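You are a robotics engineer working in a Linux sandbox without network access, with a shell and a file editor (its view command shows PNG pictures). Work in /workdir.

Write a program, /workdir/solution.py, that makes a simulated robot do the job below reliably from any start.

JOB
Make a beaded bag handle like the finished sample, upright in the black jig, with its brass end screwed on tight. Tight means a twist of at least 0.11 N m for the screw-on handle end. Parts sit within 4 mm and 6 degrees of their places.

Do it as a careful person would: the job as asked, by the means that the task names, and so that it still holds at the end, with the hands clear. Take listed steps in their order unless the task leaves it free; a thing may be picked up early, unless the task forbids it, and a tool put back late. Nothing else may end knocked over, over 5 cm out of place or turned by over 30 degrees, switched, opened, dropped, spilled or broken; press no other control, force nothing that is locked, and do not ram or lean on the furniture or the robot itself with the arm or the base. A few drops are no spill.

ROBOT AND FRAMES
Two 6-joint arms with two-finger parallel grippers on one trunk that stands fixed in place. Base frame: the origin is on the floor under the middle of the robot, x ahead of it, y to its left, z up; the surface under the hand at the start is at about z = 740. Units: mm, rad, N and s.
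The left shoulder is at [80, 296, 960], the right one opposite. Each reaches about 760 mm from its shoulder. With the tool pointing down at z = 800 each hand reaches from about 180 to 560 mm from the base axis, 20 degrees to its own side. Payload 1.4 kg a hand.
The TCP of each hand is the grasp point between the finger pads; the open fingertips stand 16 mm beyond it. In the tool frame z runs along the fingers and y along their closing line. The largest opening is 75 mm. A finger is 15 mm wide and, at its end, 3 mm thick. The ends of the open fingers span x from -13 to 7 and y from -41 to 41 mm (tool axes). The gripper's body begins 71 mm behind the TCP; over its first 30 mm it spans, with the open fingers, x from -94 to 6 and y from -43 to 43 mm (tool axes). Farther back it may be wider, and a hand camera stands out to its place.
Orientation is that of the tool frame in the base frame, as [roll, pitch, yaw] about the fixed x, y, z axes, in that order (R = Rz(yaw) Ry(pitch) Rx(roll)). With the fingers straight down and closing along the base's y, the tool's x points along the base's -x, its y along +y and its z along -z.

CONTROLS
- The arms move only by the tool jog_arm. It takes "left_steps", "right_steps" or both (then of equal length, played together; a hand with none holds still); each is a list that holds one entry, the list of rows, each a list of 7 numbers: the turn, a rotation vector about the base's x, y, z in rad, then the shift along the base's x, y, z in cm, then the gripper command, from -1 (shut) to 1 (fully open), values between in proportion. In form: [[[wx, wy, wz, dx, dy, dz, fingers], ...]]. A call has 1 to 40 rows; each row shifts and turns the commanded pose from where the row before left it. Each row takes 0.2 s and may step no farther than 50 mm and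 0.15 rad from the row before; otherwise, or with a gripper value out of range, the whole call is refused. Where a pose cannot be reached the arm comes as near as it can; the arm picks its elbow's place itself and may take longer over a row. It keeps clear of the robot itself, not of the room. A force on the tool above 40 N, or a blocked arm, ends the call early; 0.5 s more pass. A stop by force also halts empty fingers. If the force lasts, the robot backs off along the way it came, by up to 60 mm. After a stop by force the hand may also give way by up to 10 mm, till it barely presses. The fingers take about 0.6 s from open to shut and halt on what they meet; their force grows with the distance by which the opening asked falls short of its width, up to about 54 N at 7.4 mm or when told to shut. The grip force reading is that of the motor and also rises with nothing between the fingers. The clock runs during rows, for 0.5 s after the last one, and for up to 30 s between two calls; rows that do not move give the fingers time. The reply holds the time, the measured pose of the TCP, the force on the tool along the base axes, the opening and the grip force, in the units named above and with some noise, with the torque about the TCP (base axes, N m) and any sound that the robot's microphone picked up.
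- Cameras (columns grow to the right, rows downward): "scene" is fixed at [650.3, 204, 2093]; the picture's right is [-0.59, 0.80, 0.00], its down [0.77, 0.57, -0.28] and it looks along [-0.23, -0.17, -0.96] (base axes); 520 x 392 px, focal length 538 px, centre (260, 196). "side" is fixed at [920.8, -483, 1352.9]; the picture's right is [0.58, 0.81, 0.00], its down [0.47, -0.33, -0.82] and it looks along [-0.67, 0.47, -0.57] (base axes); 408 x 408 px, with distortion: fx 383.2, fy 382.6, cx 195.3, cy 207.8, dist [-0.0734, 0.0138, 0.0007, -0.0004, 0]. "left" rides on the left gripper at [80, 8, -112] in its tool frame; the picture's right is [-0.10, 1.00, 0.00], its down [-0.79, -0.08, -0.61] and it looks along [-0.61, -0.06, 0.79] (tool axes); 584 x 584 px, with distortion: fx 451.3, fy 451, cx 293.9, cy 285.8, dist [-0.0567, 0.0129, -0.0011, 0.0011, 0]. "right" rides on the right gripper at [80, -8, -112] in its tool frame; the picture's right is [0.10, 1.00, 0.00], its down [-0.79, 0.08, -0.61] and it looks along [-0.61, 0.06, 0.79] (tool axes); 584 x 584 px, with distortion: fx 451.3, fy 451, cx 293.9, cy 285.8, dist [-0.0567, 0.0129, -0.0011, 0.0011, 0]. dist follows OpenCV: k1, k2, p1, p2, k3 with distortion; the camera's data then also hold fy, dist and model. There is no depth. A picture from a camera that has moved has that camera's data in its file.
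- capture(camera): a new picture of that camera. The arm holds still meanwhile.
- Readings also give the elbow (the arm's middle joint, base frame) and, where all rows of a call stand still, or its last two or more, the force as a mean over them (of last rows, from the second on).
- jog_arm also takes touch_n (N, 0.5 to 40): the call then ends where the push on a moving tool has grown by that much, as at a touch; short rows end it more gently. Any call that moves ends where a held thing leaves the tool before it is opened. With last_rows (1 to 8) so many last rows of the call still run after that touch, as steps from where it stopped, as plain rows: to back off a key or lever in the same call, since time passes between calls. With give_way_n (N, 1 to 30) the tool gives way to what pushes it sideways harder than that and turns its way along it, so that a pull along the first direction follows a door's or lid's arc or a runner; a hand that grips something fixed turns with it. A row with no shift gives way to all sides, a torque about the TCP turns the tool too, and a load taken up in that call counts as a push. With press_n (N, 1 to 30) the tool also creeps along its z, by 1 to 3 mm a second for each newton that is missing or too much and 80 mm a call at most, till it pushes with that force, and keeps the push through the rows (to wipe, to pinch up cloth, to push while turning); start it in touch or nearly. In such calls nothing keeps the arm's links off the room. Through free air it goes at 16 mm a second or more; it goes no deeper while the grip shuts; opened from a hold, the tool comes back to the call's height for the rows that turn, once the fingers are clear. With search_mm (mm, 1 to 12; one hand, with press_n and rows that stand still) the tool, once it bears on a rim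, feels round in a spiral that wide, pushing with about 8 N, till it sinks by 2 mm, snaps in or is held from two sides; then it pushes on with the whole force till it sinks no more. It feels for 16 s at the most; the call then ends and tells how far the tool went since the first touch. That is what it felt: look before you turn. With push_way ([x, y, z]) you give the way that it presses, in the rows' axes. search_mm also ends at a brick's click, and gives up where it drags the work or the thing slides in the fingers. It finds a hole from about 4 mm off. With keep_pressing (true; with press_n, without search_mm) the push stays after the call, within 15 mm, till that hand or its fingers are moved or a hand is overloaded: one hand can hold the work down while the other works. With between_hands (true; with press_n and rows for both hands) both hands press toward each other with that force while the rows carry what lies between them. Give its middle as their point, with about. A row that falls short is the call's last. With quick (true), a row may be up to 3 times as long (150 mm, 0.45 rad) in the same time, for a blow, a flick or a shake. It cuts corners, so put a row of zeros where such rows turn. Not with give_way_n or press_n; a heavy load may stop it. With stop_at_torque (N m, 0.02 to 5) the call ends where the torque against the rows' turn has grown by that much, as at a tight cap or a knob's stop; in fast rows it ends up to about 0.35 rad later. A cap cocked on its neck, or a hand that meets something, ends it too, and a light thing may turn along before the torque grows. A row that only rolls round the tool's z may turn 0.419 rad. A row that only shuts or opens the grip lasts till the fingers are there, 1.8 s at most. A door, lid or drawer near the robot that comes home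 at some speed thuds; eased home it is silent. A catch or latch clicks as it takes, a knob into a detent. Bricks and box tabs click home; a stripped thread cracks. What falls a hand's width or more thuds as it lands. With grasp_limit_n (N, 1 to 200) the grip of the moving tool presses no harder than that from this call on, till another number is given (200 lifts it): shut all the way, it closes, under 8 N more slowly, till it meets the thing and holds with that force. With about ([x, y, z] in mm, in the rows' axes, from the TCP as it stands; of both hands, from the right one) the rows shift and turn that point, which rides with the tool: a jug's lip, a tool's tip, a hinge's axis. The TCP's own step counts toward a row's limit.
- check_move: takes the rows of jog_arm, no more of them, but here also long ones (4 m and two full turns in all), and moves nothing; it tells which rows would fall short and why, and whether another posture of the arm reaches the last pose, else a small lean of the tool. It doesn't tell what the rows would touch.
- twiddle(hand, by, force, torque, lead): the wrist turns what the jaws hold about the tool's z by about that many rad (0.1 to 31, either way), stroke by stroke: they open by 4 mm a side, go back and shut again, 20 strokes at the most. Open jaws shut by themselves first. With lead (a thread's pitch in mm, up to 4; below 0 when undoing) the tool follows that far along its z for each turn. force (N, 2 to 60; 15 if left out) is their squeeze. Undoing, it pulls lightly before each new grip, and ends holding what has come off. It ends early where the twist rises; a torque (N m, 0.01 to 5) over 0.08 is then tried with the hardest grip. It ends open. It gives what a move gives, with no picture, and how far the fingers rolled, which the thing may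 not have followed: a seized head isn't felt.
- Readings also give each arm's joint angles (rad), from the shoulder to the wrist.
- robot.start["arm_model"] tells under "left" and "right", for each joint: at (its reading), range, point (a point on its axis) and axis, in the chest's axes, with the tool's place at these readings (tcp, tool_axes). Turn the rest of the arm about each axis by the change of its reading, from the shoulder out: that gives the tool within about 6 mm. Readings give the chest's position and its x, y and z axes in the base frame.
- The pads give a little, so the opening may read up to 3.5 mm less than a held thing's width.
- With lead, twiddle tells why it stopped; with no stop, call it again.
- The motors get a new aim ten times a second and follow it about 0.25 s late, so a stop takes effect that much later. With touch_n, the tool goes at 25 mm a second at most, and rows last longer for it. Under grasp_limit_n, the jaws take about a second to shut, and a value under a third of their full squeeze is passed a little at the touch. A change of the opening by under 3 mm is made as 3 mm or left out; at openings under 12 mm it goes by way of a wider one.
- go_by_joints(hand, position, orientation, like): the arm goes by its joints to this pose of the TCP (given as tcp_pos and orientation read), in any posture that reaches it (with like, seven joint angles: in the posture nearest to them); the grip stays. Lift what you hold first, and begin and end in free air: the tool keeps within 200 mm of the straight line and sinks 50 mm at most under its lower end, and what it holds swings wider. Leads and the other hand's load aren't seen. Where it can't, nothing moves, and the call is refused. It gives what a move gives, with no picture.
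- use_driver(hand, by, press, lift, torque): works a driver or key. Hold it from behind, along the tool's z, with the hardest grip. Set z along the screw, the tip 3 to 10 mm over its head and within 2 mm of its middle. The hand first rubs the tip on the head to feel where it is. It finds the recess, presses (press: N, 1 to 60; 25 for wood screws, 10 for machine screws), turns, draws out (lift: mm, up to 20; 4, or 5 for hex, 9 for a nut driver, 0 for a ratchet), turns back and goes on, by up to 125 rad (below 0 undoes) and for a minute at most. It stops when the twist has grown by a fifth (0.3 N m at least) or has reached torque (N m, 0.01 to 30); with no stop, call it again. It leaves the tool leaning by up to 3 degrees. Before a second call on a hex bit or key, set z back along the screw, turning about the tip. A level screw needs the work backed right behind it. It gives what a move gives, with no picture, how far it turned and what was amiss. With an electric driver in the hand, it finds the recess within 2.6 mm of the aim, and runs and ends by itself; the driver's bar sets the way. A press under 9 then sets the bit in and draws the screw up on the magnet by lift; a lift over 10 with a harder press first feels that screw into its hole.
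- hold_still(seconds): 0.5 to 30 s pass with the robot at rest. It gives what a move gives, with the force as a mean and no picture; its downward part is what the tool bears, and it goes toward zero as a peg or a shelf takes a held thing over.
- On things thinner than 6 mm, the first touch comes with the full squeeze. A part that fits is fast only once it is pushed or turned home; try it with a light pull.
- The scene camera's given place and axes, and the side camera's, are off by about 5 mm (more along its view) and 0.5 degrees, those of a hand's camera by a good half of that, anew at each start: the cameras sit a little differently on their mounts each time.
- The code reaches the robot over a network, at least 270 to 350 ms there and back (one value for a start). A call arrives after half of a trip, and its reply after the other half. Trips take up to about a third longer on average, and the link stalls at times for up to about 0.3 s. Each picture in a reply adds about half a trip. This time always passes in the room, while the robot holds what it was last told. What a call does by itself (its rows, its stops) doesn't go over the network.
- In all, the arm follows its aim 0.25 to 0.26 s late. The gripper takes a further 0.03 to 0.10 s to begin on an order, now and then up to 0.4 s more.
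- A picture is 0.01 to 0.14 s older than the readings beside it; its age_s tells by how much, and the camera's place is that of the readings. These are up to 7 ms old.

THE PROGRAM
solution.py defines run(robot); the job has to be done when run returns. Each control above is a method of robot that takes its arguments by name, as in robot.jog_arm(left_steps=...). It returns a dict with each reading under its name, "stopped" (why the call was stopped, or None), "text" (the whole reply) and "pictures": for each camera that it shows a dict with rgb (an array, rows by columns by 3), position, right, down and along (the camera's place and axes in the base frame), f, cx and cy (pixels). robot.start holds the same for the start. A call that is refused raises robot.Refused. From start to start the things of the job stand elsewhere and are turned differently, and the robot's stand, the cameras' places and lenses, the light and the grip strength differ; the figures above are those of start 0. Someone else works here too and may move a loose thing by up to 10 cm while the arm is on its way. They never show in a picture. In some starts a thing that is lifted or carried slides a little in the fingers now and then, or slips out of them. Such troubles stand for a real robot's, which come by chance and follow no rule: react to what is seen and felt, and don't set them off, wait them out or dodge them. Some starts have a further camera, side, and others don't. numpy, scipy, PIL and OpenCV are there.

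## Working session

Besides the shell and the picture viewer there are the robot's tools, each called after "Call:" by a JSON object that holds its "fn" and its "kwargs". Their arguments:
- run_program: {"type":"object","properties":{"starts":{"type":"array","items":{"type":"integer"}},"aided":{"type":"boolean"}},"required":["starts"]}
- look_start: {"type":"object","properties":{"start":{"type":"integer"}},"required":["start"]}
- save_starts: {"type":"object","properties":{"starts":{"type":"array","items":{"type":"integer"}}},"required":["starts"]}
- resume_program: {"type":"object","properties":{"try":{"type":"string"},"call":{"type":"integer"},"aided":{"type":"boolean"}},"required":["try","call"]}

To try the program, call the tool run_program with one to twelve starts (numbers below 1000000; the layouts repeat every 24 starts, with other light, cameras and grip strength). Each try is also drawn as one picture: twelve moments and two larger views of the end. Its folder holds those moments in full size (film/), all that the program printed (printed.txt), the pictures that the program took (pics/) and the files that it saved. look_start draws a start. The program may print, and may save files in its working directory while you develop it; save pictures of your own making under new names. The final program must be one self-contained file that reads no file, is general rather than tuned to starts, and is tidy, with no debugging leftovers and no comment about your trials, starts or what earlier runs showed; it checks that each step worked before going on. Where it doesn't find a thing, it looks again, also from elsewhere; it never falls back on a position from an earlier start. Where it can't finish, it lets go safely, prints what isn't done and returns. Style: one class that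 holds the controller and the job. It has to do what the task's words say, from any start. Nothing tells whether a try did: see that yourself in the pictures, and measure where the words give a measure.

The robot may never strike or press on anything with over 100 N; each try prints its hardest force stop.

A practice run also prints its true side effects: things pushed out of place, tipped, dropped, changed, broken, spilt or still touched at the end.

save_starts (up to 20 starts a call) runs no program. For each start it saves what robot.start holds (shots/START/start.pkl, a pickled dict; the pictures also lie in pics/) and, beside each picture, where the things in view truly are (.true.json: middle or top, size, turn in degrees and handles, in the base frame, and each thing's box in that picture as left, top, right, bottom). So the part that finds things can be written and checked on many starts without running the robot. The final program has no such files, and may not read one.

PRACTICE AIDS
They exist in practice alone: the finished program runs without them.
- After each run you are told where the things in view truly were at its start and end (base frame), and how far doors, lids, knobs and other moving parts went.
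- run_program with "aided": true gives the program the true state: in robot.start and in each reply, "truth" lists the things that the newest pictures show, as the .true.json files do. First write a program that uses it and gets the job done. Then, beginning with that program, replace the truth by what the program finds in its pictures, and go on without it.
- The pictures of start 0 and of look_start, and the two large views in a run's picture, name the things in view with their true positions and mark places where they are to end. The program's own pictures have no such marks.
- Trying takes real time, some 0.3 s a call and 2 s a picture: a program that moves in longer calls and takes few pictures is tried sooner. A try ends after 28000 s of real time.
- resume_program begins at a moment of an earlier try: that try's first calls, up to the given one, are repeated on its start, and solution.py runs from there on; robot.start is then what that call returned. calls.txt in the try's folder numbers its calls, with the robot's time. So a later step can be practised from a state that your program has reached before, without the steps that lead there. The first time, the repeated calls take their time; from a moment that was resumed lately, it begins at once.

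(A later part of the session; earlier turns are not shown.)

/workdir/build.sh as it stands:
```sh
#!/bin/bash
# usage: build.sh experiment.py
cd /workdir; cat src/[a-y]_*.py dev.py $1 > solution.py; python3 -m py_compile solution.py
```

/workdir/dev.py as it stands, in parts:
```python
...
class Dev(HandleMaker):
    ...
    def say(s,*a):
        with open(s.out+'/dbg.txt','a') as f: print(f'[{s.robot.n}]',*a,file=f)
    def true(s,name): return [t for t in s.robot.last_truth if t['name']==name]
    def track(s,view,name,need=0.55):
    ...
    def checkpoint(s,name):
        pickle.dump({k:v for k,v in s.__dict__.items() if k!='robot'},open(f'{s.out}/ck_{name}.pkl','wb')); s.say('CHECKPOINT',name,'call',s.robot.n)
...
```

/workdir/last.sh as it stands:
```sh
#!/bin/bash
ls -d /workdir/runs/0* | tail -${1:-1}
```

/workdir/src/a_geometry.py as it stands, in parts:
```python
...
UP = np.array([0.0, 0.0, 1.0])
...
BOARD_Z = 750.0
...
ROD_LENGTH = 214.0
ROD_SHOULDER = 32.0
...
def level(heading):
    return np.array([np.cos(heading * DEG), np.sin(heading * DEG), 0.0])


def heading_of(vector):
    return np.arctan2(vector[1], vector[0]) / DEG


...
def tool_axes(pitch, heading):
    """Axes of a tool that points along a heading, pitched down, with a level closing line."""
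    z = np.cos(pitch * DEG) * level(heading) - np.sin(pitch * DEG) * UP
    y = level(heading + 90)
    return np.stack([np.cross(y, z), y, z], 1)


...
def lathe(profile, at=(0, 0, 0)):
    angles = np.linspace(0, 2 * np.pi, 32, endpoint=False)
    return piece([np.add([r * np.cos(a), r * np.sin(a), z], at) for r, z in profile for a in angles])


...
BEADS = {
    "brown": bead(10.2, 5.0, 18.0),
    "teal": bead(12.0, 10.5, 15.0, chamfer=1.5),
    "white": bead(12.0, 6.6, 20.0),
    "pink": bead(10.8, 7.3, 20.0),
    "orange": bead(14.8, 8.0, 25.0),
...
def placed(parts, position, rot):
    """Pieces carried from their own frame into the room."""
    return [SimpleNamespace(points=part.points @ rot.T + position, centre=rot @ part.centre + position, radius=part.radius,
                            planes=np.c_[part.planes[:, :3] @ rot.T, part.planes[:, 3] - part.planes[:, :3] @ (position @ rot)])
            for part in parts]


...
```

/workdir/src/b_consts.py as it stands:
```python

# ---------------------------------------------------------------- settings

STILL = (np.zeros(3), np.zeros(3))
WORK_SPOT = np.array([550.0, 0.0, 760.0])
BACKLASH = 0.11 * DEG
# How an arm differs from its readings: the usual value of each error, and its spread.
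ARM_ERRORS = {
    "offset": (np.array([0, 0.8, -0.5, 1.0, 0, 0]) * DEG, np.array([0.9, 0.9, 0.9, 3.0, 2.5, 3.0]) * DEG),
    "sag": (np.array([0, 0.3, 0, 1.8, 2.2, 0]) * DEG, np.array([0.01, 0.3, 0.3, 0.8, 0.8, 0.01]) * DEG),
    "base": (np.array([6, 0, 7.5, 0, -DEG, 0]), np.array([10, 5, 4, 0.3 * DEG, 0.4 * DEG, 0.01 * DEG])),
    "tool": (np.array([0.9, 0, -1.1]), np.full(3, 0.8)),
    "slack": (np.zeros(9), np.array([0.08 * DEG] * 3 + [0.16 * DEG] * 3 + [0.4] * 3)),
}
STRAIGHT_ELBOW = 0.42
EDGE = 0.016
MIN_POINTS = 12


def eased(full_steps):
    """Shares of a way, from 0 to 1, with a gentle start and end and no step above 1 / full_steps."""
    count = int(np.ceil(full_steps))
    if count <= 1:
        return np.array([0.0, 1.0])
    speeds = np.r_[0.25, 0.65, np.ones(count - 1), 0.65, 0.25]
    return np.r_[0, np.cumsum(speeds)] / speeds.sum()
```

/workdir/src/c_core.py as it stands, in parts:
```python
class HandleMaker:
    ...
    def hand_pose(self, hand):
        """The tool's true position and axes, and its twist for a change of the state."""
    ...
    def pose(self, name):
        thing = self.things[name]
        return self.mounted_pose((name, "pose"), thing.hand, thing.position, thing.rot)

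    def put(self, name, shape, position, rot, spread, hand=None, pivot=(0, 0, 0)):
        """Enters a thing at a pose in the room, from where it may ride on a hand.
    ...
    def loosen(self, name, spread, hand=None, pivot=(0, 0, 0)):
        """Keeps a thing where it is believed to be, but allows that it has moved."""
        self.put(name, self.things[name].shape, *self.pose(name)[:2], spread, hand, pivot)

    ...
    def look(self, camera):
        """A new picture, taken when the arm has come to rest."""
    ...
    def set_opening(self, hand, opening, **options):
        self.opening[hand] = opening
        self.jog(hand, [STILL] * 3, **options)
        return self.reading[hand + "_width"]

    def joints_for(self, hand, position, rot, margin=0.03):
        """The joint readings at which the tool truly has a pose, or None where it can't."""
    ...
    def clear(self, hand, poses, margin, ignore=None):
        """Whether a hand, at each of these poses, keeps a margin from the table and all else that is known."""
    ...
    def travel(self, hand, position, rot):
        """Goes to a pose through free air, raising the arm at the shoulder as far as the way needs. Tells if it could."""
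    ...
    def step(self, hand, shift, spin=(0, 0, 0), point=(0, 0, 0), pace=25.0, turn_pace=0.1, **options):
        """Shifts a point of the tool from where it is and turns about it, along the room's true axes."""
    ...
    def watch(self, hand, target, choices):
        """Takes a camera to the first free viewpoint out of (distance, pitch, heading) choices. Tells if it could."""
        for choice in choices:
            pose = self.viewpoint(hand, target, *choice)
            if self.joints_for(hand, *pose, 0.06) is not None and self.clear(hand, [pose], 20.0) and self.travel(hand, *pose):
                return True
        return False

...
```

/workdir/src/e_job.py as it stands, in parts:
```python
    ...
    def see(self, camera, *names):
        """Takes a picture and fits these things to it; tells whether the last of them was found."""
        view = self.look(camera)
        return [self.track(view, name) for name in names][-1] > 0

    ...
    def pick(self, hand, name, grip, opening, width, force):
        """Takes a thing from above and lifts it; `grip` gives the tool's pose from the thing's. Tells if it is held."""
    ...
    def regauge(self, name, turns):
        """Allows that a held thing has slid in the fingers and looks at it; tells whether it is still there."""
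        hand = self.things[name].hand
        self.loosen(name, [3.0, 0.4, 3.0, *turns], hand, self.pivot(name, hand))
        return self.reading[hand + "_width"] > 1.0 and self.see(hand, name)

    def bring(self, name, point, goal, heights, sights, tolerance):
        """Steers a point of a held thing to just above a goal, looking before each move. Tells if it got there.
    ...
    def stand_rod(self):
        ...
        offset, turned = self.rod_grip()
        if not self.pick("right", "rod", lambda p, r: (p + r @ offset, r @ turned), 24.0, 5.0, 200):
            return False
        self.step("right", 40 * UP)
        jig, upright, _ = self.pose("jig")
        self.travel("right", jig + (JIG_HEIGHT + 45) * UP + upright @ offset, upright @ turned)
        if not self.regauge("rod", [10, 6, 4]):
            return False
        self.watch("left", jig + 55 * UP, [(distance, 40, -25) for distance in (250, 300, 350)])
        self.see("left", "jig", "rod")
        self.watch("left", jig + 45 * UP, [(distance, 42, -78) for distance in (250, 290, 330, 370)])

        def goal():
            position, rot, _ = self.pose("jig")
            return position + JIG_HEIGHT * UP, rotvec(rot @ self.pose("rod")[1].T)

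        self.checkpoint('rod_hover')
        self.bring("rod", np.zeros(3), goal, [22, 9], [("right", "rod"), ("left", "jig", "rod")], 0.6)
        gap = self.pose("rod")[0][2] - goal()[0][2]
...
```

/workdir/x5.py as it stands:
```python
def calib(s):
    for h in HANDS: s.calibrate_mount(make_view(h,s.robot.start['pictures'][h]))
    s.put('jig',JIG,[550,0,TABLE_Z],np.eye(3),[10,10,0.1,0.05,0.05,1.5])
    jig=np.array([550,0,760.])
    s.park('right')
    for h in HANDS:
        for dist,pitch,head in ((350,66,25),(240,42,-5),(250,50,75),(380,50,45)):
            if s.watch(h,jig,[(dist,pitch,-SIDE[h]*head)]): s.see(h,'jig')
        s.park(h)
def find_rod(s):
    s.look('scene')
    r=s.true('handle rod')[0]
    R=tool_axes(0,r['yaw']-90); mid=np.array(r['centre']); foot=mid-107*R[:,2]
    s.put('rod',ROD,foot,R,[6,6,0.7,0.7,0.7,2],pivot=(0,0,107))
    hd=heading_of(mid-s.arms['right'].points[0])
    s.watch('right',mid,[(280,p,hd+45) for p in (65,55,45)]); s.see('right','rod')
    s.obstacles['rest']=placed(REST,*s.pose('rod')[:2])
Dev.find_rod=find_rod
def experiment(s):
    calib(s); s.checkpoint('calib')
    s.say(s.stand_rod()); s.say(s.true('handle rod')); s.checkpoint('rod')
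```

```bash
cd /workdir && sed -n '/CHECKPOINT calib/,$p' $(./last.sh)/dbg.txt | cut -c1-220
```

```text
[19] CHECKPOINT calib call 19
[21] jog right n=12 [  -7.    -17.12 -109.7 ] -> [ 322.45 -316.19  892.23] pitch 64.9 head 53.3 F [0.8, -0.2, 0.4] T [-0.01, 0.04, 0.0] w 75.0 0.1  
[22]   track right rod 0.55 (0.56 n=256) px [-1.3  -6.55] pos [ 418.59 -352.27  765.78] d [ 0.24 -1.37 -0.22] z [-20.8   53.39] yaw -160.4
[23] jog right n=3 [0. 0. 0.] -> [ 323.67 -315.45  893.42] pitch 64.8 head 53.4 F [0.0, -1.2, -0.5] T [0.01, 0.02, 0.01] w 24.1 0.1  
[24] jog right n=15 [ 59.76  42.86 -71.85] -> [ 389.21 -280.53  827.46] pitch 109.8 head -249.1 F [-1.8, -0.1, 1.3] T [0.02, 0.04, 0.01] w 24.1 0.1  
[25]   track right rod 0.76 (0.75 n=267) px [12.37  0.72] pos [ 417.14 -352.96  766.46] d [-1.45 -0.69  0.67] z [-20.53  53.49] yaw -124.7
[26] jog right n=6 [ -3.52   0.18 -28.61] -> [ 390.05 -278.84  798.72] pitch 110.3 head -248.7 F [-0.6, -0.4, 0.8] T [0.01, 0.03, -0.02] w 24.1 0.0  
[27]   track right rod 0.77 (0.78 n=283) px [2.19 0.77] pos [ 417.03 -352.96  766.39] d [-0.11 -0.01 -0.06] z [-20.52  53.49] yaw -133.8
[28] jog right n=2 [ -1.97  -0.71 -14.12] -> [ 388.09 -279.79  784.14] pitch 110.4 head -248.6 F [-0.1, -0.2, 0.7] T [0.03, -0.02, -0.02] w 24.1 0.0  
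[29]   track right rod 0.82 (0.82 n=298) px [ 0.32 -0.05] pos [ 417.05 -353.02  766.42] d [ 0.02 -0.05  0.02] z [-20.52  53.49] yaw -134.6
[30] jog right n=2 [  0.59   0.29 -10.73] -> [ 389.12 -279.41  773.62] pitch 110.4 head -248.6 F [-0.2, -0.5, 0.8] T [0.02, 0.02, 0.01] w 24.1 0.1  
[31] jog right n=3 [0. 0. 0.] -> [ 388.81 -279.53  773.27] pitch 110.4 head -248.6 F [0.5, -0.6, 0.2] T [-0.02, 0.02, -0.02] w 4.2 59.1 {'grasp_limit_n': 200} 
[32] jog right n=7 [ 0.19 -0.01 13.85] -> [ 386.91 -280.33  783.31] pitch 110.4 head -248.6 F [0.0, -0.1, -1.7] T [0.0, -0.01, 0.03] w 3.9 58.5  
[33] jog right n=7 [ 0.88  0.01 59.45] -> [ 386.71 -279.94  843.62] pitch 110.4 head -248.6 F [1.7, 0.2, -2.0] T [0.0, -0.03, 0.06] w 3.9 59.1  
[34] jog right n=6 [ 0.63  0.02 39.72] -> [ 386.16 -279.96  883.01] pitch 110.4 head -248.6 F [0.0, -0.2, -0.3] T [0.0, -0.03, 0.01] w 3.9 58.7  
[35] jog right n=26 [150.44 274.54  35.62] -> [539.43  -5.87 899.72] pitch 20.9 head -0.8 F [-1.0, -1.5, -0.8] T [0.02, -0.01, -0.01] w 3.9 58.9  
[36]   track right rod 0.92 (0.92 n=217) px [-1.57 -0.68] pos [544.6   -7.16 821.06] d [-0.9  -0.49  0.13] z [1.55 0.9 ] yaw 7.1
[37]   track left jig 0.99 (0.99 n=87) px [-0.2   0.89] pos [547.15  -2.37 740.  ] d [ 0.08 -0.02  0.  ] z [-0.  0.] yaw -0.3
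[37]   track left rod 0.00 (1.00 n=7) px [0. 0.] pos [544.68  -7.18 821.06] d [0. 0. 0.] z [1.55 0.9 ] yaw 7.1
[38] jog left n=17 [ 178.44 -174.77 -131.35] -> [509.31 133.22 869.8 ] pitch 41.9 head -77.0 F [1.8, 0.0, -0.8] T [0.02, -0.04, 0.0] w 75.0 0.0  
[38] CHECKPOINT rod_hover call 38
[39]   track right rod 0.97 (0.98 n=217) px [-0.02  0.01] pos [544.71  -6.99 821.16] d [ 0.03 -0.01 -0.  ] z [1.58 0.93] yaw 7.3
[40]   track left jig 0.97 (0.97 n=208) px [1.26 0.57] pos [547.11  -2.27 740.  ] d [-0.05  0.11 -0.  ] z [-0.  0.] yaw -0.2
[40]   track left rod 0.84 (0.80 n=88) px [-0.42  0.21] pos [544.18  -6.52 821.36] d [-0.49  0.36  0.2 ] z [1.12 0.84] yaw 9.8
[41] jog right n=6 [  1.16   4.52 -25.71] -> [541.73  -0.23 875.88] pitch 19.5 head -10.4 F [-1.2, -0.5, -0.4] T [-0.02, -0.01, 0.03] w 3.9 59.0  
[42]   track right rod 0.99 (0.99 n=219) px [-0.06 -0.01] pos [548.79  -1.5  797.4 ] d [-0.05  0.04  0.  ] z [-0.23  0.05] yaw -0.0
[43]   track left jig 0.94 (0.95 n=210) px [-0.81  0.91] pos [546.93  -2.3  740.  ] d [ 0.08 -0.08  0.  ] z [0. 0.] yaw -0.3
[43]   track left rod 0.85 (0.85 n=107) px [-0.38 -0.03] pos [548.67  -1.73 797.33] d [-0.17 -0.17 -0.1 ] z [-0.42  0.05] yaw -0.0
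[44] jog right n=2 [ -1.93  -0.37 -12.33] -> [540.25  -0.57 866.03] pitch 19.4 head -10.4 F [0.5, -0.2, -1.0] T [0.03, -0.02, 0.02] w 3.9 59.0  
[45]   track right rod 0.97 (0.97 n=219) px [-0.04 -0.01] pos [547.56  -1.53 787.58] d [-0.05  0.06  0.01] z [-0.49 -0.15] yaw 0.0
[46]   track left jig 0.95 (0.95 n=205) px [ 0.13 -0.03] pos [546.92  -2.23 740.  ] d [ 0.06 -0.04  0.  ] z [0. 0.] yaw -0.3
[46]   track left rod 0.84 (0.84 n=120) px [ 0.26 -0.06] pos [547.71  -1.61 787.55] d [ 0.14 -0.04 -0.06] z [-0.57 -0.17] yaw 0.1
[47] jog right n=2 [-0.77 -0.53 -0.02] -> [539.28  -1.52 864.13] pitch 19.4 head -10.4 F [0.2, 0.3, -0.5] T [-0.01, 0.01, 0.03] w 3.9 59.2  
[48]   track right rod 0.98 (0.98 n=219) px [-0.03 -0.01] pos [546.59  -2.61 785.68] d [-0.04  0.06  0.01] z [-0.47 -0.06] yaw 0.1
[49]   track left jig 0.96 (0.95 n=204) px [ 0.02 -0.05] pos [546.85  -2.19 740.  ] d [ 0.02 -0.01  0.  ] z [0. 0.] yaw -0.3
[49]   track left rod 0.82 (0.81 n=123) px [-0.06  0.1 ] pos [546.62  -2.86 785.65] d [ 0.03 -0.25 -0.04] z [-0.51 -0.04] yaw 0.1
[50] jog right n=2 [0.22 0.64 0.  ] -> [538.91  -1.31 864.  ] pitch 19.3 head -10.4 F [-0.1, -1.1, -0.4] T [0.01, 0.05, 0.03] w 3.9 59.1  
[51]   track right rod 0.97 (0.97 n=219) px [-0.02 -0.01] pos [546.28  -2.43 785.56] d [-0.04  0.06  0.01] z [-0.5  -0.04] yaw 0.2
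[52]   track left jig 0.95 (0.95 n=205) px [ 0.03 -0.01] pos [546.84  -2.15 740.  ] d [ 0.02 -0.01  0.  ] z [0. 0.] yaw -0.3
[52]   track left rod 0.88 (0.85 n=122) px [0.01 0.  ] pos [546.32  -2.54 785.53] d [ 0.03 -0.11 -0.04] z [-0.52 -0.03] yaw 0.2
[53] jog right n=9 [ -0.22   0.18 -19.46] -> [539.3   -0.85 846.15] pitch 19.2 head -10.6 F [1.0, -0.7, 0.5] T [-0.04, -0.01, 0.03] w 3.9 59.0 {'touch_n': 8} 
[54]   track right rod 0.98 (0.98 n=178) px [-0.02 -0.01] pos [546.88  -2.09 767.73] d [-0.03  0.05  0.01] z [-0.62  0.04] yaw -0.0
[55]   track left jig 0.96 (0.97 n=205) px [-0.07  0.01] pos [546.83  -2.13 740.  ] d [ 0.02 -0.01  0.  ] z [0. 0.] yaw -0.3
[55]   track left rod 0.85 (0.85 n=126) px [-0.47  0.52] pos [546.82  -2.81 767.75] d [-0.08 -0.73  0.01] z [-0.57  0.13] yaw -0.1
[56] jog right n=9 [ -0.21   0.2  -19.69] -> [539.99  -1.38 830.68] pitch 18.9 head -10.7 F [-0.8, -1.1, -0.9] T [-0.03, -0.01, 0.02] w 3.9 59.4 {'touch_n': 8} 
[57]   track right rod 0.95 (0.95 n=113) px [-0.01 -0.01] pos [548.02  -2.55 752.29] d [0.   0.02 0.  ] z [-0.89 -0.05] yaw -0.2
[58]   track left jig 0.97 (0.97 n=206) px [ 0.09 -0.06] pos [546.93  -2.13 740.  ] d [ 0.01 -0.   -0.  ] z [0. 0.] yaw -0.3
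[58]   track left rod 0.94 (0.93 n=126) px [-0.63 -0.15] pos [547.8   -3.14 751.89] d [-0.21 -0.59 -0.41] z [-0.82  0.04] yaw -0.2
[59] jog right n=3 [0. 0. 0.] -> [539.72  -1.74 830.09] pitch 19.0 head -10.8 F [-1.6, -0.9, 1.7] T [-0.06, -0.03, 0.01] w 30.0 0.1  
[60] jog right n=7 [-59.88  11.79  13.18] -> [481.62  10.76 839.07] pitch 19.0 head -10.5 F [0.2, -0.4, -1.4] T [0.0, -0.02, 0.02] w 30.0 0.0  
[61]   track right rod 0.95 (0.95 n=223) px [2.29 1.55] pos [547.58  -2.9  751.83] d [-0.02 -0.    0.16] z [-0.64 -0.01] yaw 0.0
[62]   track left jig 0.95 (0.94 n=207) px [ 0.02 -0.06] pos [546.38  -2.82 740.  ] d [ 0. -0. -0.] z [0. 0.] yaw -0.3
[62]   track left rod 0.86 (0.88 n=169) px [-1.65  0.49] pos [547.32  -2.89 752.  ] d [-0.26  0.01  0.17] z [ 0.05 -0.08] yaw -0.1
[62] True
[62] [{'name': 'handle rod', 'centre': [550.0, 0.0, 859.0], 'size': [24.0, 18.0, 214.0], 'yaw': 90.0, 'tilt': 0, 'foot_top_z': [752.0, 966.0]}]
[62] CHECKPOINT rod call 62
```

```bash
cd /workdir && python3 - <<'E'
c=open('src/e_job.py').read()
c=c.replace('''        self.watch("left", jig + 55 * UP, [(distance, 40, -25) for distance in (250, 300, 350)])
        self.see("left", "jig", "rod")
''','')
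c+='''
    # ------------------------------------------------------------ the beads

    def rod_point(self, height):
        position, rot, _ = self.pose("rod")
        return position + height * rot[:, 2]

    def radial(self, hand, position):
        return heading_of(position - self.arms[hand].points[0])

    def thread_bead(self, kind):
        bead, tip = BEADS[kind], self.rod_point(ROD_LENGTH)
        name = self.find_bead(kind)
        over_rod = self.radial("left", tip)
        pitch = next(p for p in range(49, 30, -2)
                     if self.joints_for("left", tip + 70 * UP, tool_axes(p, over_rod), 0.1) is not None)
        opening = 2 * bead.radius + 16
        self.set_opening("left", opening)
        centre = self.pose(name)[0]

        def grip(position, _):
            return np.r_[position[:2], max(position[2], BOARD_Z + 9)] - rot @ BEAD_IN_TOOL, rot

        for swerve in sorted(range(-90, 91, 10), key=abs):
            rot = tool_axes(pitch, self.radial("left", centre) + swerve)
            poses = [(grip(centre, None)[0] + rise * UP, rot) for rise in (0, 75)]
            if all(self.joints_for("left", *pose, 0.08) is not None for pose in poses) and self.clear("left", poses, 2.0, name):
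                break
        if not self.pick("left", name, grip, opening, 2 * bead.radius, 30):
            return False
        self.see("left", name)
        rot = tool_axes(pitch, over_rod)
        self.travel("left", tip + (bead.height / 2 + 38) * UP - rot @ BEAD_IN_TOOL, rot)
        if not self.regauge(name, [2, 4, 2]):
            return False
        self.loosen("rod", [0.3, 0.3, 0.3, 0.7, 0.7, 0.5], pivot=(0, 0, 20))
        mouth = -bead.height / 2 * UP

        def goal():
            return self.rod_point(ROD_LENGTH), np.zeros(3)

        self.bring(name, mouth, goal, [21, 9], [("left", name, "rod"), ("right", name, "rod")], 0.7)
        self.say(self.true(self.truename(kind)))
        position, axes, _ = self.pose(name)
        gap = (position + axes @ mouth - goal()[0])[2]
        self.step("left", -(gap + 12) * UP, pace=4.0, touch_n=6)
        self.see("left", name, "rod"); self.see("right", name, "rod")
        seat = self.rod_point(self.stack + bead.height / 2)
        way = seat - self.pose(name)[0]
        self.step("left", way * min(1 - 2 / -way[2], (self.hand_pose("left")[0][2] - tip[2] + 74) / -way[2]), pace=12.0)
        self.set_opening("left", opening)
        self.put(name, bead.shape, seat, self.pose("rod")[1], [1.0, 1.0, 1.5, 1.5, 1.5, 1.0])
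        self.step("left", -60 * level(over_rod) + 15 * UP)
        self.see("right", name)
        self.say(self.true(self.truename(kind)), self.true('handle rod'))
        del self.things[name]
        self.stack += bead.height
        self.obstacles["stack"] = placed([lathe([(16, ROD_SHOULDER), (16, self.stack - 12), (8, self.stack)])], *self.pose("rod")[:2])
        return True
'''
open('src/e_job.py','w').write(c)
b=open('src/b_consts.py').read()
b=b.replace('EDGE =','BEAD_IN_TOOL = np.array([1.0, 0.0, 10.5])\nEDGE =')
open('src/b_consts.py','w').write(b)
x=open('x5.py').read()
x=x[:x.index('def experiment')]+'''
TN={'brown':'small round bead','teal':'drum bead','white':'round bead','pink':'barrel bead','orange':'large round bead','yellow':'disc bead','blue':'bicone bead'}
Dev.truename=lambda s,k: TN[k]
def survey_beads(s):
    s.look('scene'); s.beads={}
    for k,n in TN.items():
        for t in s.true(n):
            name=f'{k} {len(s.beads)}'; s.beads[name]=k
            s.put(name,BEADS[k].shape,[*t['centre'][:2],BOARD_Z+BEADS[k].height/2],np.eye(3),[5,5,0.3,0.5,0.5,1])
    c=np.array(s.true('bead board')[0]['centre'])
    s.watch('left',c,[(330,p,s.radial('left',c)) for p in (70,60,50)]); v=s.look('left')
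    for name in s.beads: s.track(v,name)
def find_bead(s,kind):
    return [n for n,k in s.beads.items() if k==kind and n in s.things][0]
Dev.find_bead=find_bead
def beads(s,order):
    survey_beads(s); s.stack=ROD_SHOULDER
    s.set_opening('right',75); tip=s.rod_point(ROD_LENGTH)
    s.say('watch',s.watch('right',tip,[(265,p,h,38) for p in (60,55,50) for h in (59,50,40)])); s.see('right','rod')
    for k in order: s.say('BEAD',k,s.thread_bead(k))
'''
open('stubs.py','w').write(x)
E
sed -i 's/dev.py \$1/dev.py stubs.py $1/' build.sh
cat > x6.py <<'E'
RESUME='012_start9/ck_rod.pkl'
def experiment(s):
    beads(s,['brown','teal','white']); s.checkpoint('b3')
E
./build.sh x6.py
```

```text
(no output)
```

Call:
{"fn": "resume_program", "kwargs": {"try": "012_start9", "call": 62, "aided": true}}

```text
start 9: the program ran to its end; ended at 182 s after 53 calls; force stops 0; side effects: none; picture: runs/013_start9/film.png
truly, at the start (base frame, mm): handle rod middle [380.0, -251.0, 766.0], turned -159.0 degrees; small round bead middle [515.0, 281.0, 759.0], turned -59.0 degrees; drum bead middle [407.0, 344.0, 757.0], turned -59.0 degrees; round bead middle [595.0, 264.0, 760.0], turned -59.0 degrees; barrel bead middle [492.0, 203.0, 760.0], turned -59.0 degrees; large round bead middle [538.0, 359.0, 763.0], turned -59.0 degrees; barrel bead middle [459.0, 375.0, 760.0], turned -59.0 degrees; round bead middle [436.0, 297.0, 760.0], turned -59.0 degrees; drum bead middle [543.0, 234.0, 757.0], turned -59.0 degrees; small round bead middle [510.0, 406.0, 759.0], turned -59.0 degrees; screw-on handle end middle [509.0, -168.0, 759.0], turned -82.0 degrees; rod rest middle [377.0, -244.0, 755.0], turned -69.0 degrees; bicone bead middle [487.0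, 328.0, 760.0], turned -59.0 degrees; disc bead middle [464.0, 250.0, 755.0], turned -59.0 degrees; bead board middle [501.0, 304.0, 748.0], turned -59.0 degrees
truly, at the end (base frame, mm): handle rod middle [550.0, 0.0, 859.0], turned 90.0 degrees; small round bead middle [550.0, 1.0, 793.0], turned -33.0 degrees; drum bead middle [407.0, 344.0, 757.0], turned -59.0 degrees; round bead middle [595.0, 264.0, 760.0], turned -59.0 degrees; barrel bead middle [492.0, 203.0, 760.0], turned -59.0 degrees; large round bead middle [538.0, 359.0, 763.0], turned -59.0 degrees; barrel bead middle [459.0, 375.0, 760.0], turned -59.0 degrees; round bead middle [435.0, 297.0, 760.0], turned -59.0 degrees; drum bead middle [543.0, 233.0, 757.0], turned -59.0 degrees; small round bead middle [510.0, 406.0, 759.0], turned -59.0 degrees; screw-on handle end middle [509.0, -168.0, 759.0], turned -82.0 degrees; rod rest middle [376.0, -244.0, 755.0], turned -68.0 degrees; disc bead middle [464.0, 250.0, 755.0], turned -59.0 degrees; sample handle middle [810.0, -130.0, 874.0], turned -90.0 degrees; bead board middle [501.0, 304.0, 748.0], turned -59.0 degrees; bicone bead middle [487.0, 328.0, 760.0], turned -59.0 degrees
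```

```bash
cd /workdir && cat $(./last.sh)/dbg.txt | cut -c1-200 | head -75
```

```text
[2] jog left n=30 [-114.86  166.97   45.66] -> [393.8  293.13 916.84] pitch 69.6 head 0.1 F [-0.3, 0.1, -0.2] T [0.03, 0.01, 0.01] w 75.0 0.1  
[3]   track left brown 0 1.00 (1.00 n=30) px [-4.41  0.17] pos [516.25 278.24 758.95] d [ 1.25 -2.76 -0.05] z [-0.  0.] yaw 0.0
[3]   track left brown 1 0.94 (1.00 n=32) px [-2.24  1.97] pos [511.62 405.2  758.98] d [ 1.62 -0.8  -0.02] z [ 0.   -0.01] yaw 0.0
[3]   track left teal 2 0.92 (0.95 n=38) px [-1.33 -0.04] pos [406.83 343.26 757.54] d [-0.17 -0.74  0.04] z [ 0.02 -0.03] yaw -0.0
[3]   track left teal 3 0.83 (0.80 n=35) px [-3.7   0.91] pos [544.   231.1  757.46] d [ 1.   -2.9  -0.04] z [-0.01 -0.01] yaw -0.0
[3]   track left white 4 0.97 (0.97 n=29) px [-2.06  1.59] pos [595.91 262.2  760.07] d [ 0.91 -1.8   0.07] z [ 0.01 -0.01] yaw 0.0
[3]   track left white 5 1.00 (1.00 n=47) px [-2.01 -1.8 ] pos [434.74 296.05 760.08] d [-1.26 -0.95  0.08] z [ 0.   -0.02] yaw -0.0
[3]   track left pink 6 0.70 (0.73 n=37) px [-4.28  0.01] pos [491.38 200.51 760.07] d [-0.62 -2.49  0.07] z [ 0.08 -0.02] yaw -0.0
[3]   track left pink 7 0.71 (0.76 n=42) px [-0.16 -0.34] pos [458.6 374.6 760.1] d [-0.4 -0.4  0.1] z [0.12 0.03] yaw 0.0
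[3]   track left orange 8 0.93 (0.95 n=41) px [-1.7   0.48] pos [538.27 357.84 762.51] d [ 0.27 -1.16  0.01] z [0.01 0.  ] yaw -0.1
[3]   track left yellow 9 0.98 (0.98 n=48) px [-2.48 -1.32] pos [462.86 248.76 755.01] d [-1.14 -1.24  0.01] z [-0.01  0.01] yaw -0.1
[3]   track left blue 10 0.85 (0.88 n=40) px [-1.32 -0.21] pos [486.75 327.15 760.  ] d [-0.25 -0.85 -0.  ] z [ 0.05 -0.13] yaw 0.0
[4] jog right n=3 [0. 0. 0.] -> [479.84   9.79 839.66] pitch 19.3 head -10.8 F [-0.2, 0.1, -0.9] T [-0.01, 0.01, 0.03] w 75.0 0.1  
[5] jog right n=30 [   7.53 -112.64  165.46] -> [ 479.07  -99.07 1014.16] pitch 59.4 head 58.8 F [-1.0, -0.5, -0.9] T [-0.01, 0.0, 0.0] w 75.0 0.1  
[5] watch True
[6]   track right rod 0.82 (0.82 n=177) px [4.24 1.49] pos [547.4   -2.71 751.98] d [0.02 0.01 0.15] z [-0.06  0.13] yaw 0.7
[7] jog left n=3 [0. 0. 0.] -> [394.   294.55 915.15] pitch 69.8 head 0.3 F [-0.1, -0.7, -0.4] T [0.02, -0.02, 0.01] w 36.1 0.1  
[8] jog left n=3 [0. 0. 0.] -> [394.   294.55 915.15] pitch 69.8 head 0.3 F [-1.1, 0.1, 0.0] T [-0.01, 0.02, 0.02] w 36.1 0.1  
[9] jog left n=9 [113.62 -15.51 -88.72] -> [509.38 281.26 823.76] pitch 46.8 head -2.6 F [0.2, 0.8, 1.1] T [0.01, 0.02, 0.0] w 36.1 0.1  
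[10]   track left brown 0 1.00 (1.00 n=67) px [ 2.57 -0.16] pos [515.14 279.49 758.98] d [-0.18  0.29  0.06] z [ 0.02 -0.02] yaw 0.1
[11] jog left n=6 [ -1.45  -0.91 -30.79] -> [509.53 280.41 793.24] pitch 46.9 head -2.8 F [-1.5, 0.0, 1.5] T [-0.01, 0.04, 0.03] w 36.1 0.0  
[12]   track left brown 0 0.98 (0.98 n=66) px [0.87 1.97] pos [515.2  279.54 758.99] d [0.06 0.05 0.01] z [ 0.05 -0.02] yaw 0.1
[13] jog left n=2 [ -0.41  -0.47 -14.33] -> [508.17 279.1  777.75] pitch 47.2 head -2.8 F [0.2, 0.0, 0.3] T [-0.03, 0.03, -0.03] w 36.1 0.0  
[14]   track left brown 0 0.87 (0.87 n=67) px [ 0.2  -2.14] pos [515.16 279.55 758.99] d [-0.04  0.01 -0.  ] z [ 0.12 -0.01] yaw 0.0
[15] jog left n=2 [  0.02   0.92 -10.84] -> [509.56 278.93 767.88] pitch 47.0 head -2.8 F [1.6, -0.3, 0.3] T [0.02, 0.01, 0.01] w 36.1 0.0  
[16] jog left n=3 [0. 0. 0.] -> [509.05 279.04 766.76] pitch 47.0 head -2.8 F [0.0, -0.5, -0.4] T [-0.01, 0.02, -0.04] w 19.0 28.4 {'grasp_limit_n': 30} 
[17] jog left n=7 [ 0.12  0.   13.92] -> [507.29 279.02 777.14] pitch 47.2 head -2.9 F [0.4, -0.1, -0.4] T [0.01, -0.04, 0.03] w 19.0 27.5  
[18] jog left n=7 [ 0.58 -0.   59.68] -> [506.49 279.1  835.58] pitch 47.5 head -2.9 F [-0.9, -0.1, -1.8] T [-0.03, 0.03, 0.01] w 19.0 27.5  
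[19]   track left brown 0 0.91 (0.90 n=42) px [-2.81 -0.63] pos [512.04 278.77 827.59] d [-0.49 -0.82 -0.17] z [ 2.88 -0.03] yaw 0.1
[20]   track left brown 0 0.91 (0.91 n=43) px [0.05 0.02] pos [511.11 278.9  827.85] d [-0.93  0.13  0.26] z [ 5.84 -0.55] yaw 0.1
[21]   track left brown 0 0.91 (0.93 n=43) px [-0.02  0.02] pos [511.09 278.9  827.86] d [-0.02 -0.01  0.01] z [ 5.96 -0.59] yaw 0.0
[21]   track left rod 0.00 (-1.00 n=0) px [0. 0.] pos [547.41  -2.78 752.02] d [0. 0. 0.] z [-0.05  0.12] yaw 0.7
[22]   track right brown 0 0.00 (0.33 n=3) px [0. 0.] pos [511.09 278.9  827.86] d [0. 0. 0.] z [ 5.96 -0.59] yaw 0.0
[22]   track right rod 0.86 (0.86 n=177) px [-0.21  0.13] pos [547.44  -2.8  752.04] d [ 0.03 -0.02  0.03] z [-0.09  0.16] yaw 0.7
[23] jog left n=18 [  39.67 -285.73  169.83] -> [ 544.06   -0.08 1009.09] pitch 47.0 head -2.9 F [-1.2, 1.0, -0.4] T [0.03, 0.0, 0.0] w 19.0 27.5  
[24]   track left brown 0 1.00 (1.00 n=43) px [ 0.03 -0.01] pos [ 548.74   -0.27 1001.42] d [-0.01  0.01 -0.  ] z [ 5.07 -0.62] yaw -0.1
[24]   track left rod 0.67 (0.65 n=97) px [ 2.87 -2.23] pos [547.42  -2.83 751.93] d [-0.02 -0.03 -0.12] z [0.03 0.33] yaw 0.6
[25]   track right brown 0 0.00 (0.15 n=13) px [0. 0.] pos [ 547.74   -0.84 1003.  ] d [0. 0. 0.] z [ 4.94 -0.46] yaw -0.2
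[25]   track right rod 0.87 (0.87 n=178) px [-0.01  0.04] pos [547.42  -2.84 751.94] d [ 0.   -0.01  0.02] z [0.02 0.33] yaw 0.7
[26] jog left n=2 [  0.15  -0.81 -19.18] -> [544.77  -1.26 985.34] pitch 47.4 head -2.8 F [1.6, -1.7, 0.0] T [0.03, 0.04, -0.01] w 18.8 27.5  
[27]   track left brown 0 0.77 (0.77 n=43) px [0.   0.03] pos [549.42  -1.41 977.62] d [ 0.03 -0.    0.  ] z [ 5.77 -0.99] yaw -0.1
[27]   track left rod 0.88 (0.90 n=144) px [ 0.97 -2.86] pos [547.42  -2.81 752.04] d [-0.01  0.02  0.09] z [-0.03  0.26] yaw 0.7
[28]   track right brown 0 0.00 (0.18 n=11) px [0. 0.] pos [550.81  -1.97 976.6 ] d [0. 0. 0.] z [ 5.79 -0.97] yaw -0.1
[28]   track right rod 0.83 (0.84 n=176) px [-0.04  0.05] pos [547.42  -2.81 752.04] d [ 0.  0. -0.] z [-0.03  0.25] yaw 0.7
[29] jog left n=2 [-2.27  0.    7.4 ] -> [544.57  -2.42 997.2 ] pitch 46.9 head -2.8 F [-0.2, -0.1, -1.0] T [0.0, -0.01, -0.01] w 18.8 26.3  
[30]   track left brown 0 0.79 (0.77 n=43) px [0.   0.03] pos [549.31  -2.62 989.53] d [ 0.01 -0.    0.  ] z [ 5.56 -0.57] yaw -0.4
[30]   track left rod 0.95 (0.96 n=121) px [ 0.98 -6.1 ] pos [547.41  -2.79 752.1 ] d [-0.    0.02  0.06] z [-0.08  0.2 ] yaw 0.8
[31]   track right brown 0 0.00 (0.36 n=11) px [0. 0.] pos [550.84  -3.11 989.25] d [0. 0. 0.] z [ 5.5 -0.5] yaw -0.4
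[31]   track right rod 0.84 (0.85 n=178) px [0.06 0.1 ] pos [547.42  -2.79 752.11] d [0. 0. 0.] z [-0.09  0.19] yaw 0.8
[32] jog left n=2 [-2.65  0.86 -5.21] -> [542.5   -0.37 985.29] pitch 47.8 head -2.8 F [2.2, -1.2, 1.2] T [-0.01, 0.03, -0.05] w 18.8 26.5  
[33]   track left brown 0 0.84 (0.84 n=43) px [-0.    0.02] pos [547.14  -0.49 977.56] d [ 0.   -0.    0.01] z [ 6.75 -1.15] yaw -0.6
[33]   track left rod 0.92 (0.91 n=145) px [ 1.03 -3.2 ] pos [547.41  -2.78 752.15] d [-0.    0.01  0.04] z [-0.12  0.16] yaw 0.8
[34]   track right brown 0 0.00 (0.55 n=11) px [0. 0.] pos [548.02  -0.85 977.34] d [0. 0. 0.] z [ 6.72 -1.07] yaw -0.5
[34]   track right rod 0.82 (0.83 n=176) px [ 0.   -0.04] pos [547.41  -2.78 752.15] d [-0.  0. -0.] z [-0.12  0.15] yaw 0.8
[35] jog left n=2 [ 0.03 -1.32  6.76] -> [543.45  -2.84 999.81] pitch 46.9 head -2.9 F [-5.4, 4.2, -2.7] T [-0.02, -0.04, -0.04] w 18.5 25.0  
[38]   track left brown 0 0.83 (0.83 n=42) px [0.   0.02] pos [548.16  -3.23 988.18] d [-0.    0.    0.01] z [ 6.32 -0.57] yaw -1.0
[38]   track left rod 0.92 (0.93 n=123) px [-0.73 -6.12] pos [547.41  -2.77 752.18] d [-0.    0.01  0.03] z [-0.15  0.12] yaw 0.8
[39]   track right brown 0 0.00 (0.91 n=11) px [0. 0.] pos [549.46  -3.1  988.36] d [0. 0. 0.] z [ 6.23 -0.51] yaw -0.9
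[39]   track right rod 0.84 (0.83 n=178) px [ 0.04 -0.07] pos [547.41  -2.76 752.17] d [ 0.01  0.01 -0.01] z [-0.17  0.11] yaw 0.8
[40] jog left n=2 [-1.51  0.58 -4.24] -> [542.57  -1.38 988.01] pitch 47.5 head -2.9 F [1.2, -1.0, 1.0] T [0.0, 0.0, -0.02] w 18.5 28.3  
[41]   track left brown 0 0.86 (0.86 n=42) px [0.   0.02] pos [547.25  -1.53 980.34] d [-0.01  0.    0.01] z [ 7.04 -0.91] yaw -0.8
[41]   track left rod 0.92 (0.92 n=143) px [1.29 0.91] pos [547.41  -2.76 752.21] d [-0.    0.01  0.04] z [-0.18  0.09] yaw 0.8
[42]   track right brown 0 0.00 (0.17 n=12) px [0. 0.] pos [547.61  -2.03 979.42] d [0. 0. 0.] z [ 7.1 -0.9] yaw -0.8
[42]   track right rod 0.82 (0.82 n=178) px [0.03 0.02] pos [547.41  -2.75 752.21] d [-0.  0.  0.] z [-0.18  0.09] yaw 0.8
[42] [{'name': 'small round bead', 'centre': [551.0, 1.0, 979.0], 'size': [21.0, 21.0, 18.0], 'yaw': -71.0, 'tilt': 8, 'foot_top_z': [968.0, 990.0]}, {'name': 'small round bead', 'centre': [510.0, 406
[43] jog left n=9 [ -0.    -0.18 -16.27] -> [542.89  -2.11 986.38] pitch 47.5 head -2.9 F [1.7, -1.0, 1.0] T [0.05, 0.03, -0.02] w 18.5 28.0 {'touch_n': 6} 
[44]   track left brown 0 0.90 (0.90 n=42) px [0.   0.02] pos [547.56  -2.27 978.71] d [-0.02  0.    0.01] z [ 7.44 -0.92] yaw -0.9
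[44]   track left rod 0.91 (0.91 n=144) px [-0.07 -1.67] pos [547.41  -2.75 752.23] d [-0.01  0.    0.02] z [-0.18  0.08] yaw 0.9
[45]   track right brown 0 0.00 (0.17 n=12) px [0. 0.] pos [548.1   -2.38 978.47] d [0. 0. 0.] z [ 7.42 -0.92] yaw -0.9
[45]   track right rod 0.81 (0.82 n=178) px [-0.04  0.02] pos [547.41  -2.75 752.23] d [ 0.  0. -0.] z [-0.19  0.08] yaw 0.9
[46] jog left n=12 [ -0.37  -1.26 -94.14] -> [543.41  -2.23 986.14] pitch 47.5 head -2.9 F [2.7, -1.7, 0.7] T [0.04, 0.03, -0.02] w 18.5 28.6  
[47] jog left n=3 [0. 0. 0.] -> [543.29  -2.81 990.22] pitch 47.4 head -3.0 F [0.0, 0.0, -0.9] T [0.01, 0.04, -0.01] w 36.4 0.1   heard=thud
[48] jog left n=7 [-50.82  31.68  14.18] -> [ 491.26   28.74 1003.8 ] pitch 47.8 head -3.2 F [0.9, -0.5, 0.6] T [0.0, 0.07, -0.02] w 36.4 0.1  
[49]   track right brown 0 0.68 (0.68 n=28) px [1.83 0.33] pos [546.19  -2.18 793.54] d [-1.08  0.52  0.31] z [-0.21  0.15] yaw 0.9
[49] [{'name': 'small round bead', 'centre': [550.0, 1.0, 793.0], 'size': [21.0, 21.0, 18.0], 'yaw': -33.0, 'tilt': 0, 'foot_top_z': [784.0, 802.0]}, {'name': 'small round bead', 'centre': [510.0, 406
```

```bash
cd /workdir && ls && wc -l src/*.py dev.py stubs.py x5.py x6.py
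```

```text
__pycache__
beadfit.py
build.sh
cal1.py
cal2.py
dev.py
e1.py
e2.py
e3.py
e4.py
exbase.py
fing.py
geo0.py
jig.py
jigcams.pkl
kin.py
last.sh
m1.pkl
m1.py
m2.py
mont.py
off.py
pics
runs
shots
show.py
solution.py
src
start0
stubs.py
t.py
tr.py
v
vis.py
x1.py
x2.py
x3.py
x4.py
x5.py
x6.py
  329 src/a_geometry.py
   28 src/b_consts.py
  349 src/c_core.py
  176 src/e_job.py
   46 dev.py
   38 stubs.py
   21 x5.py
    3 x6.py
  990 total
```

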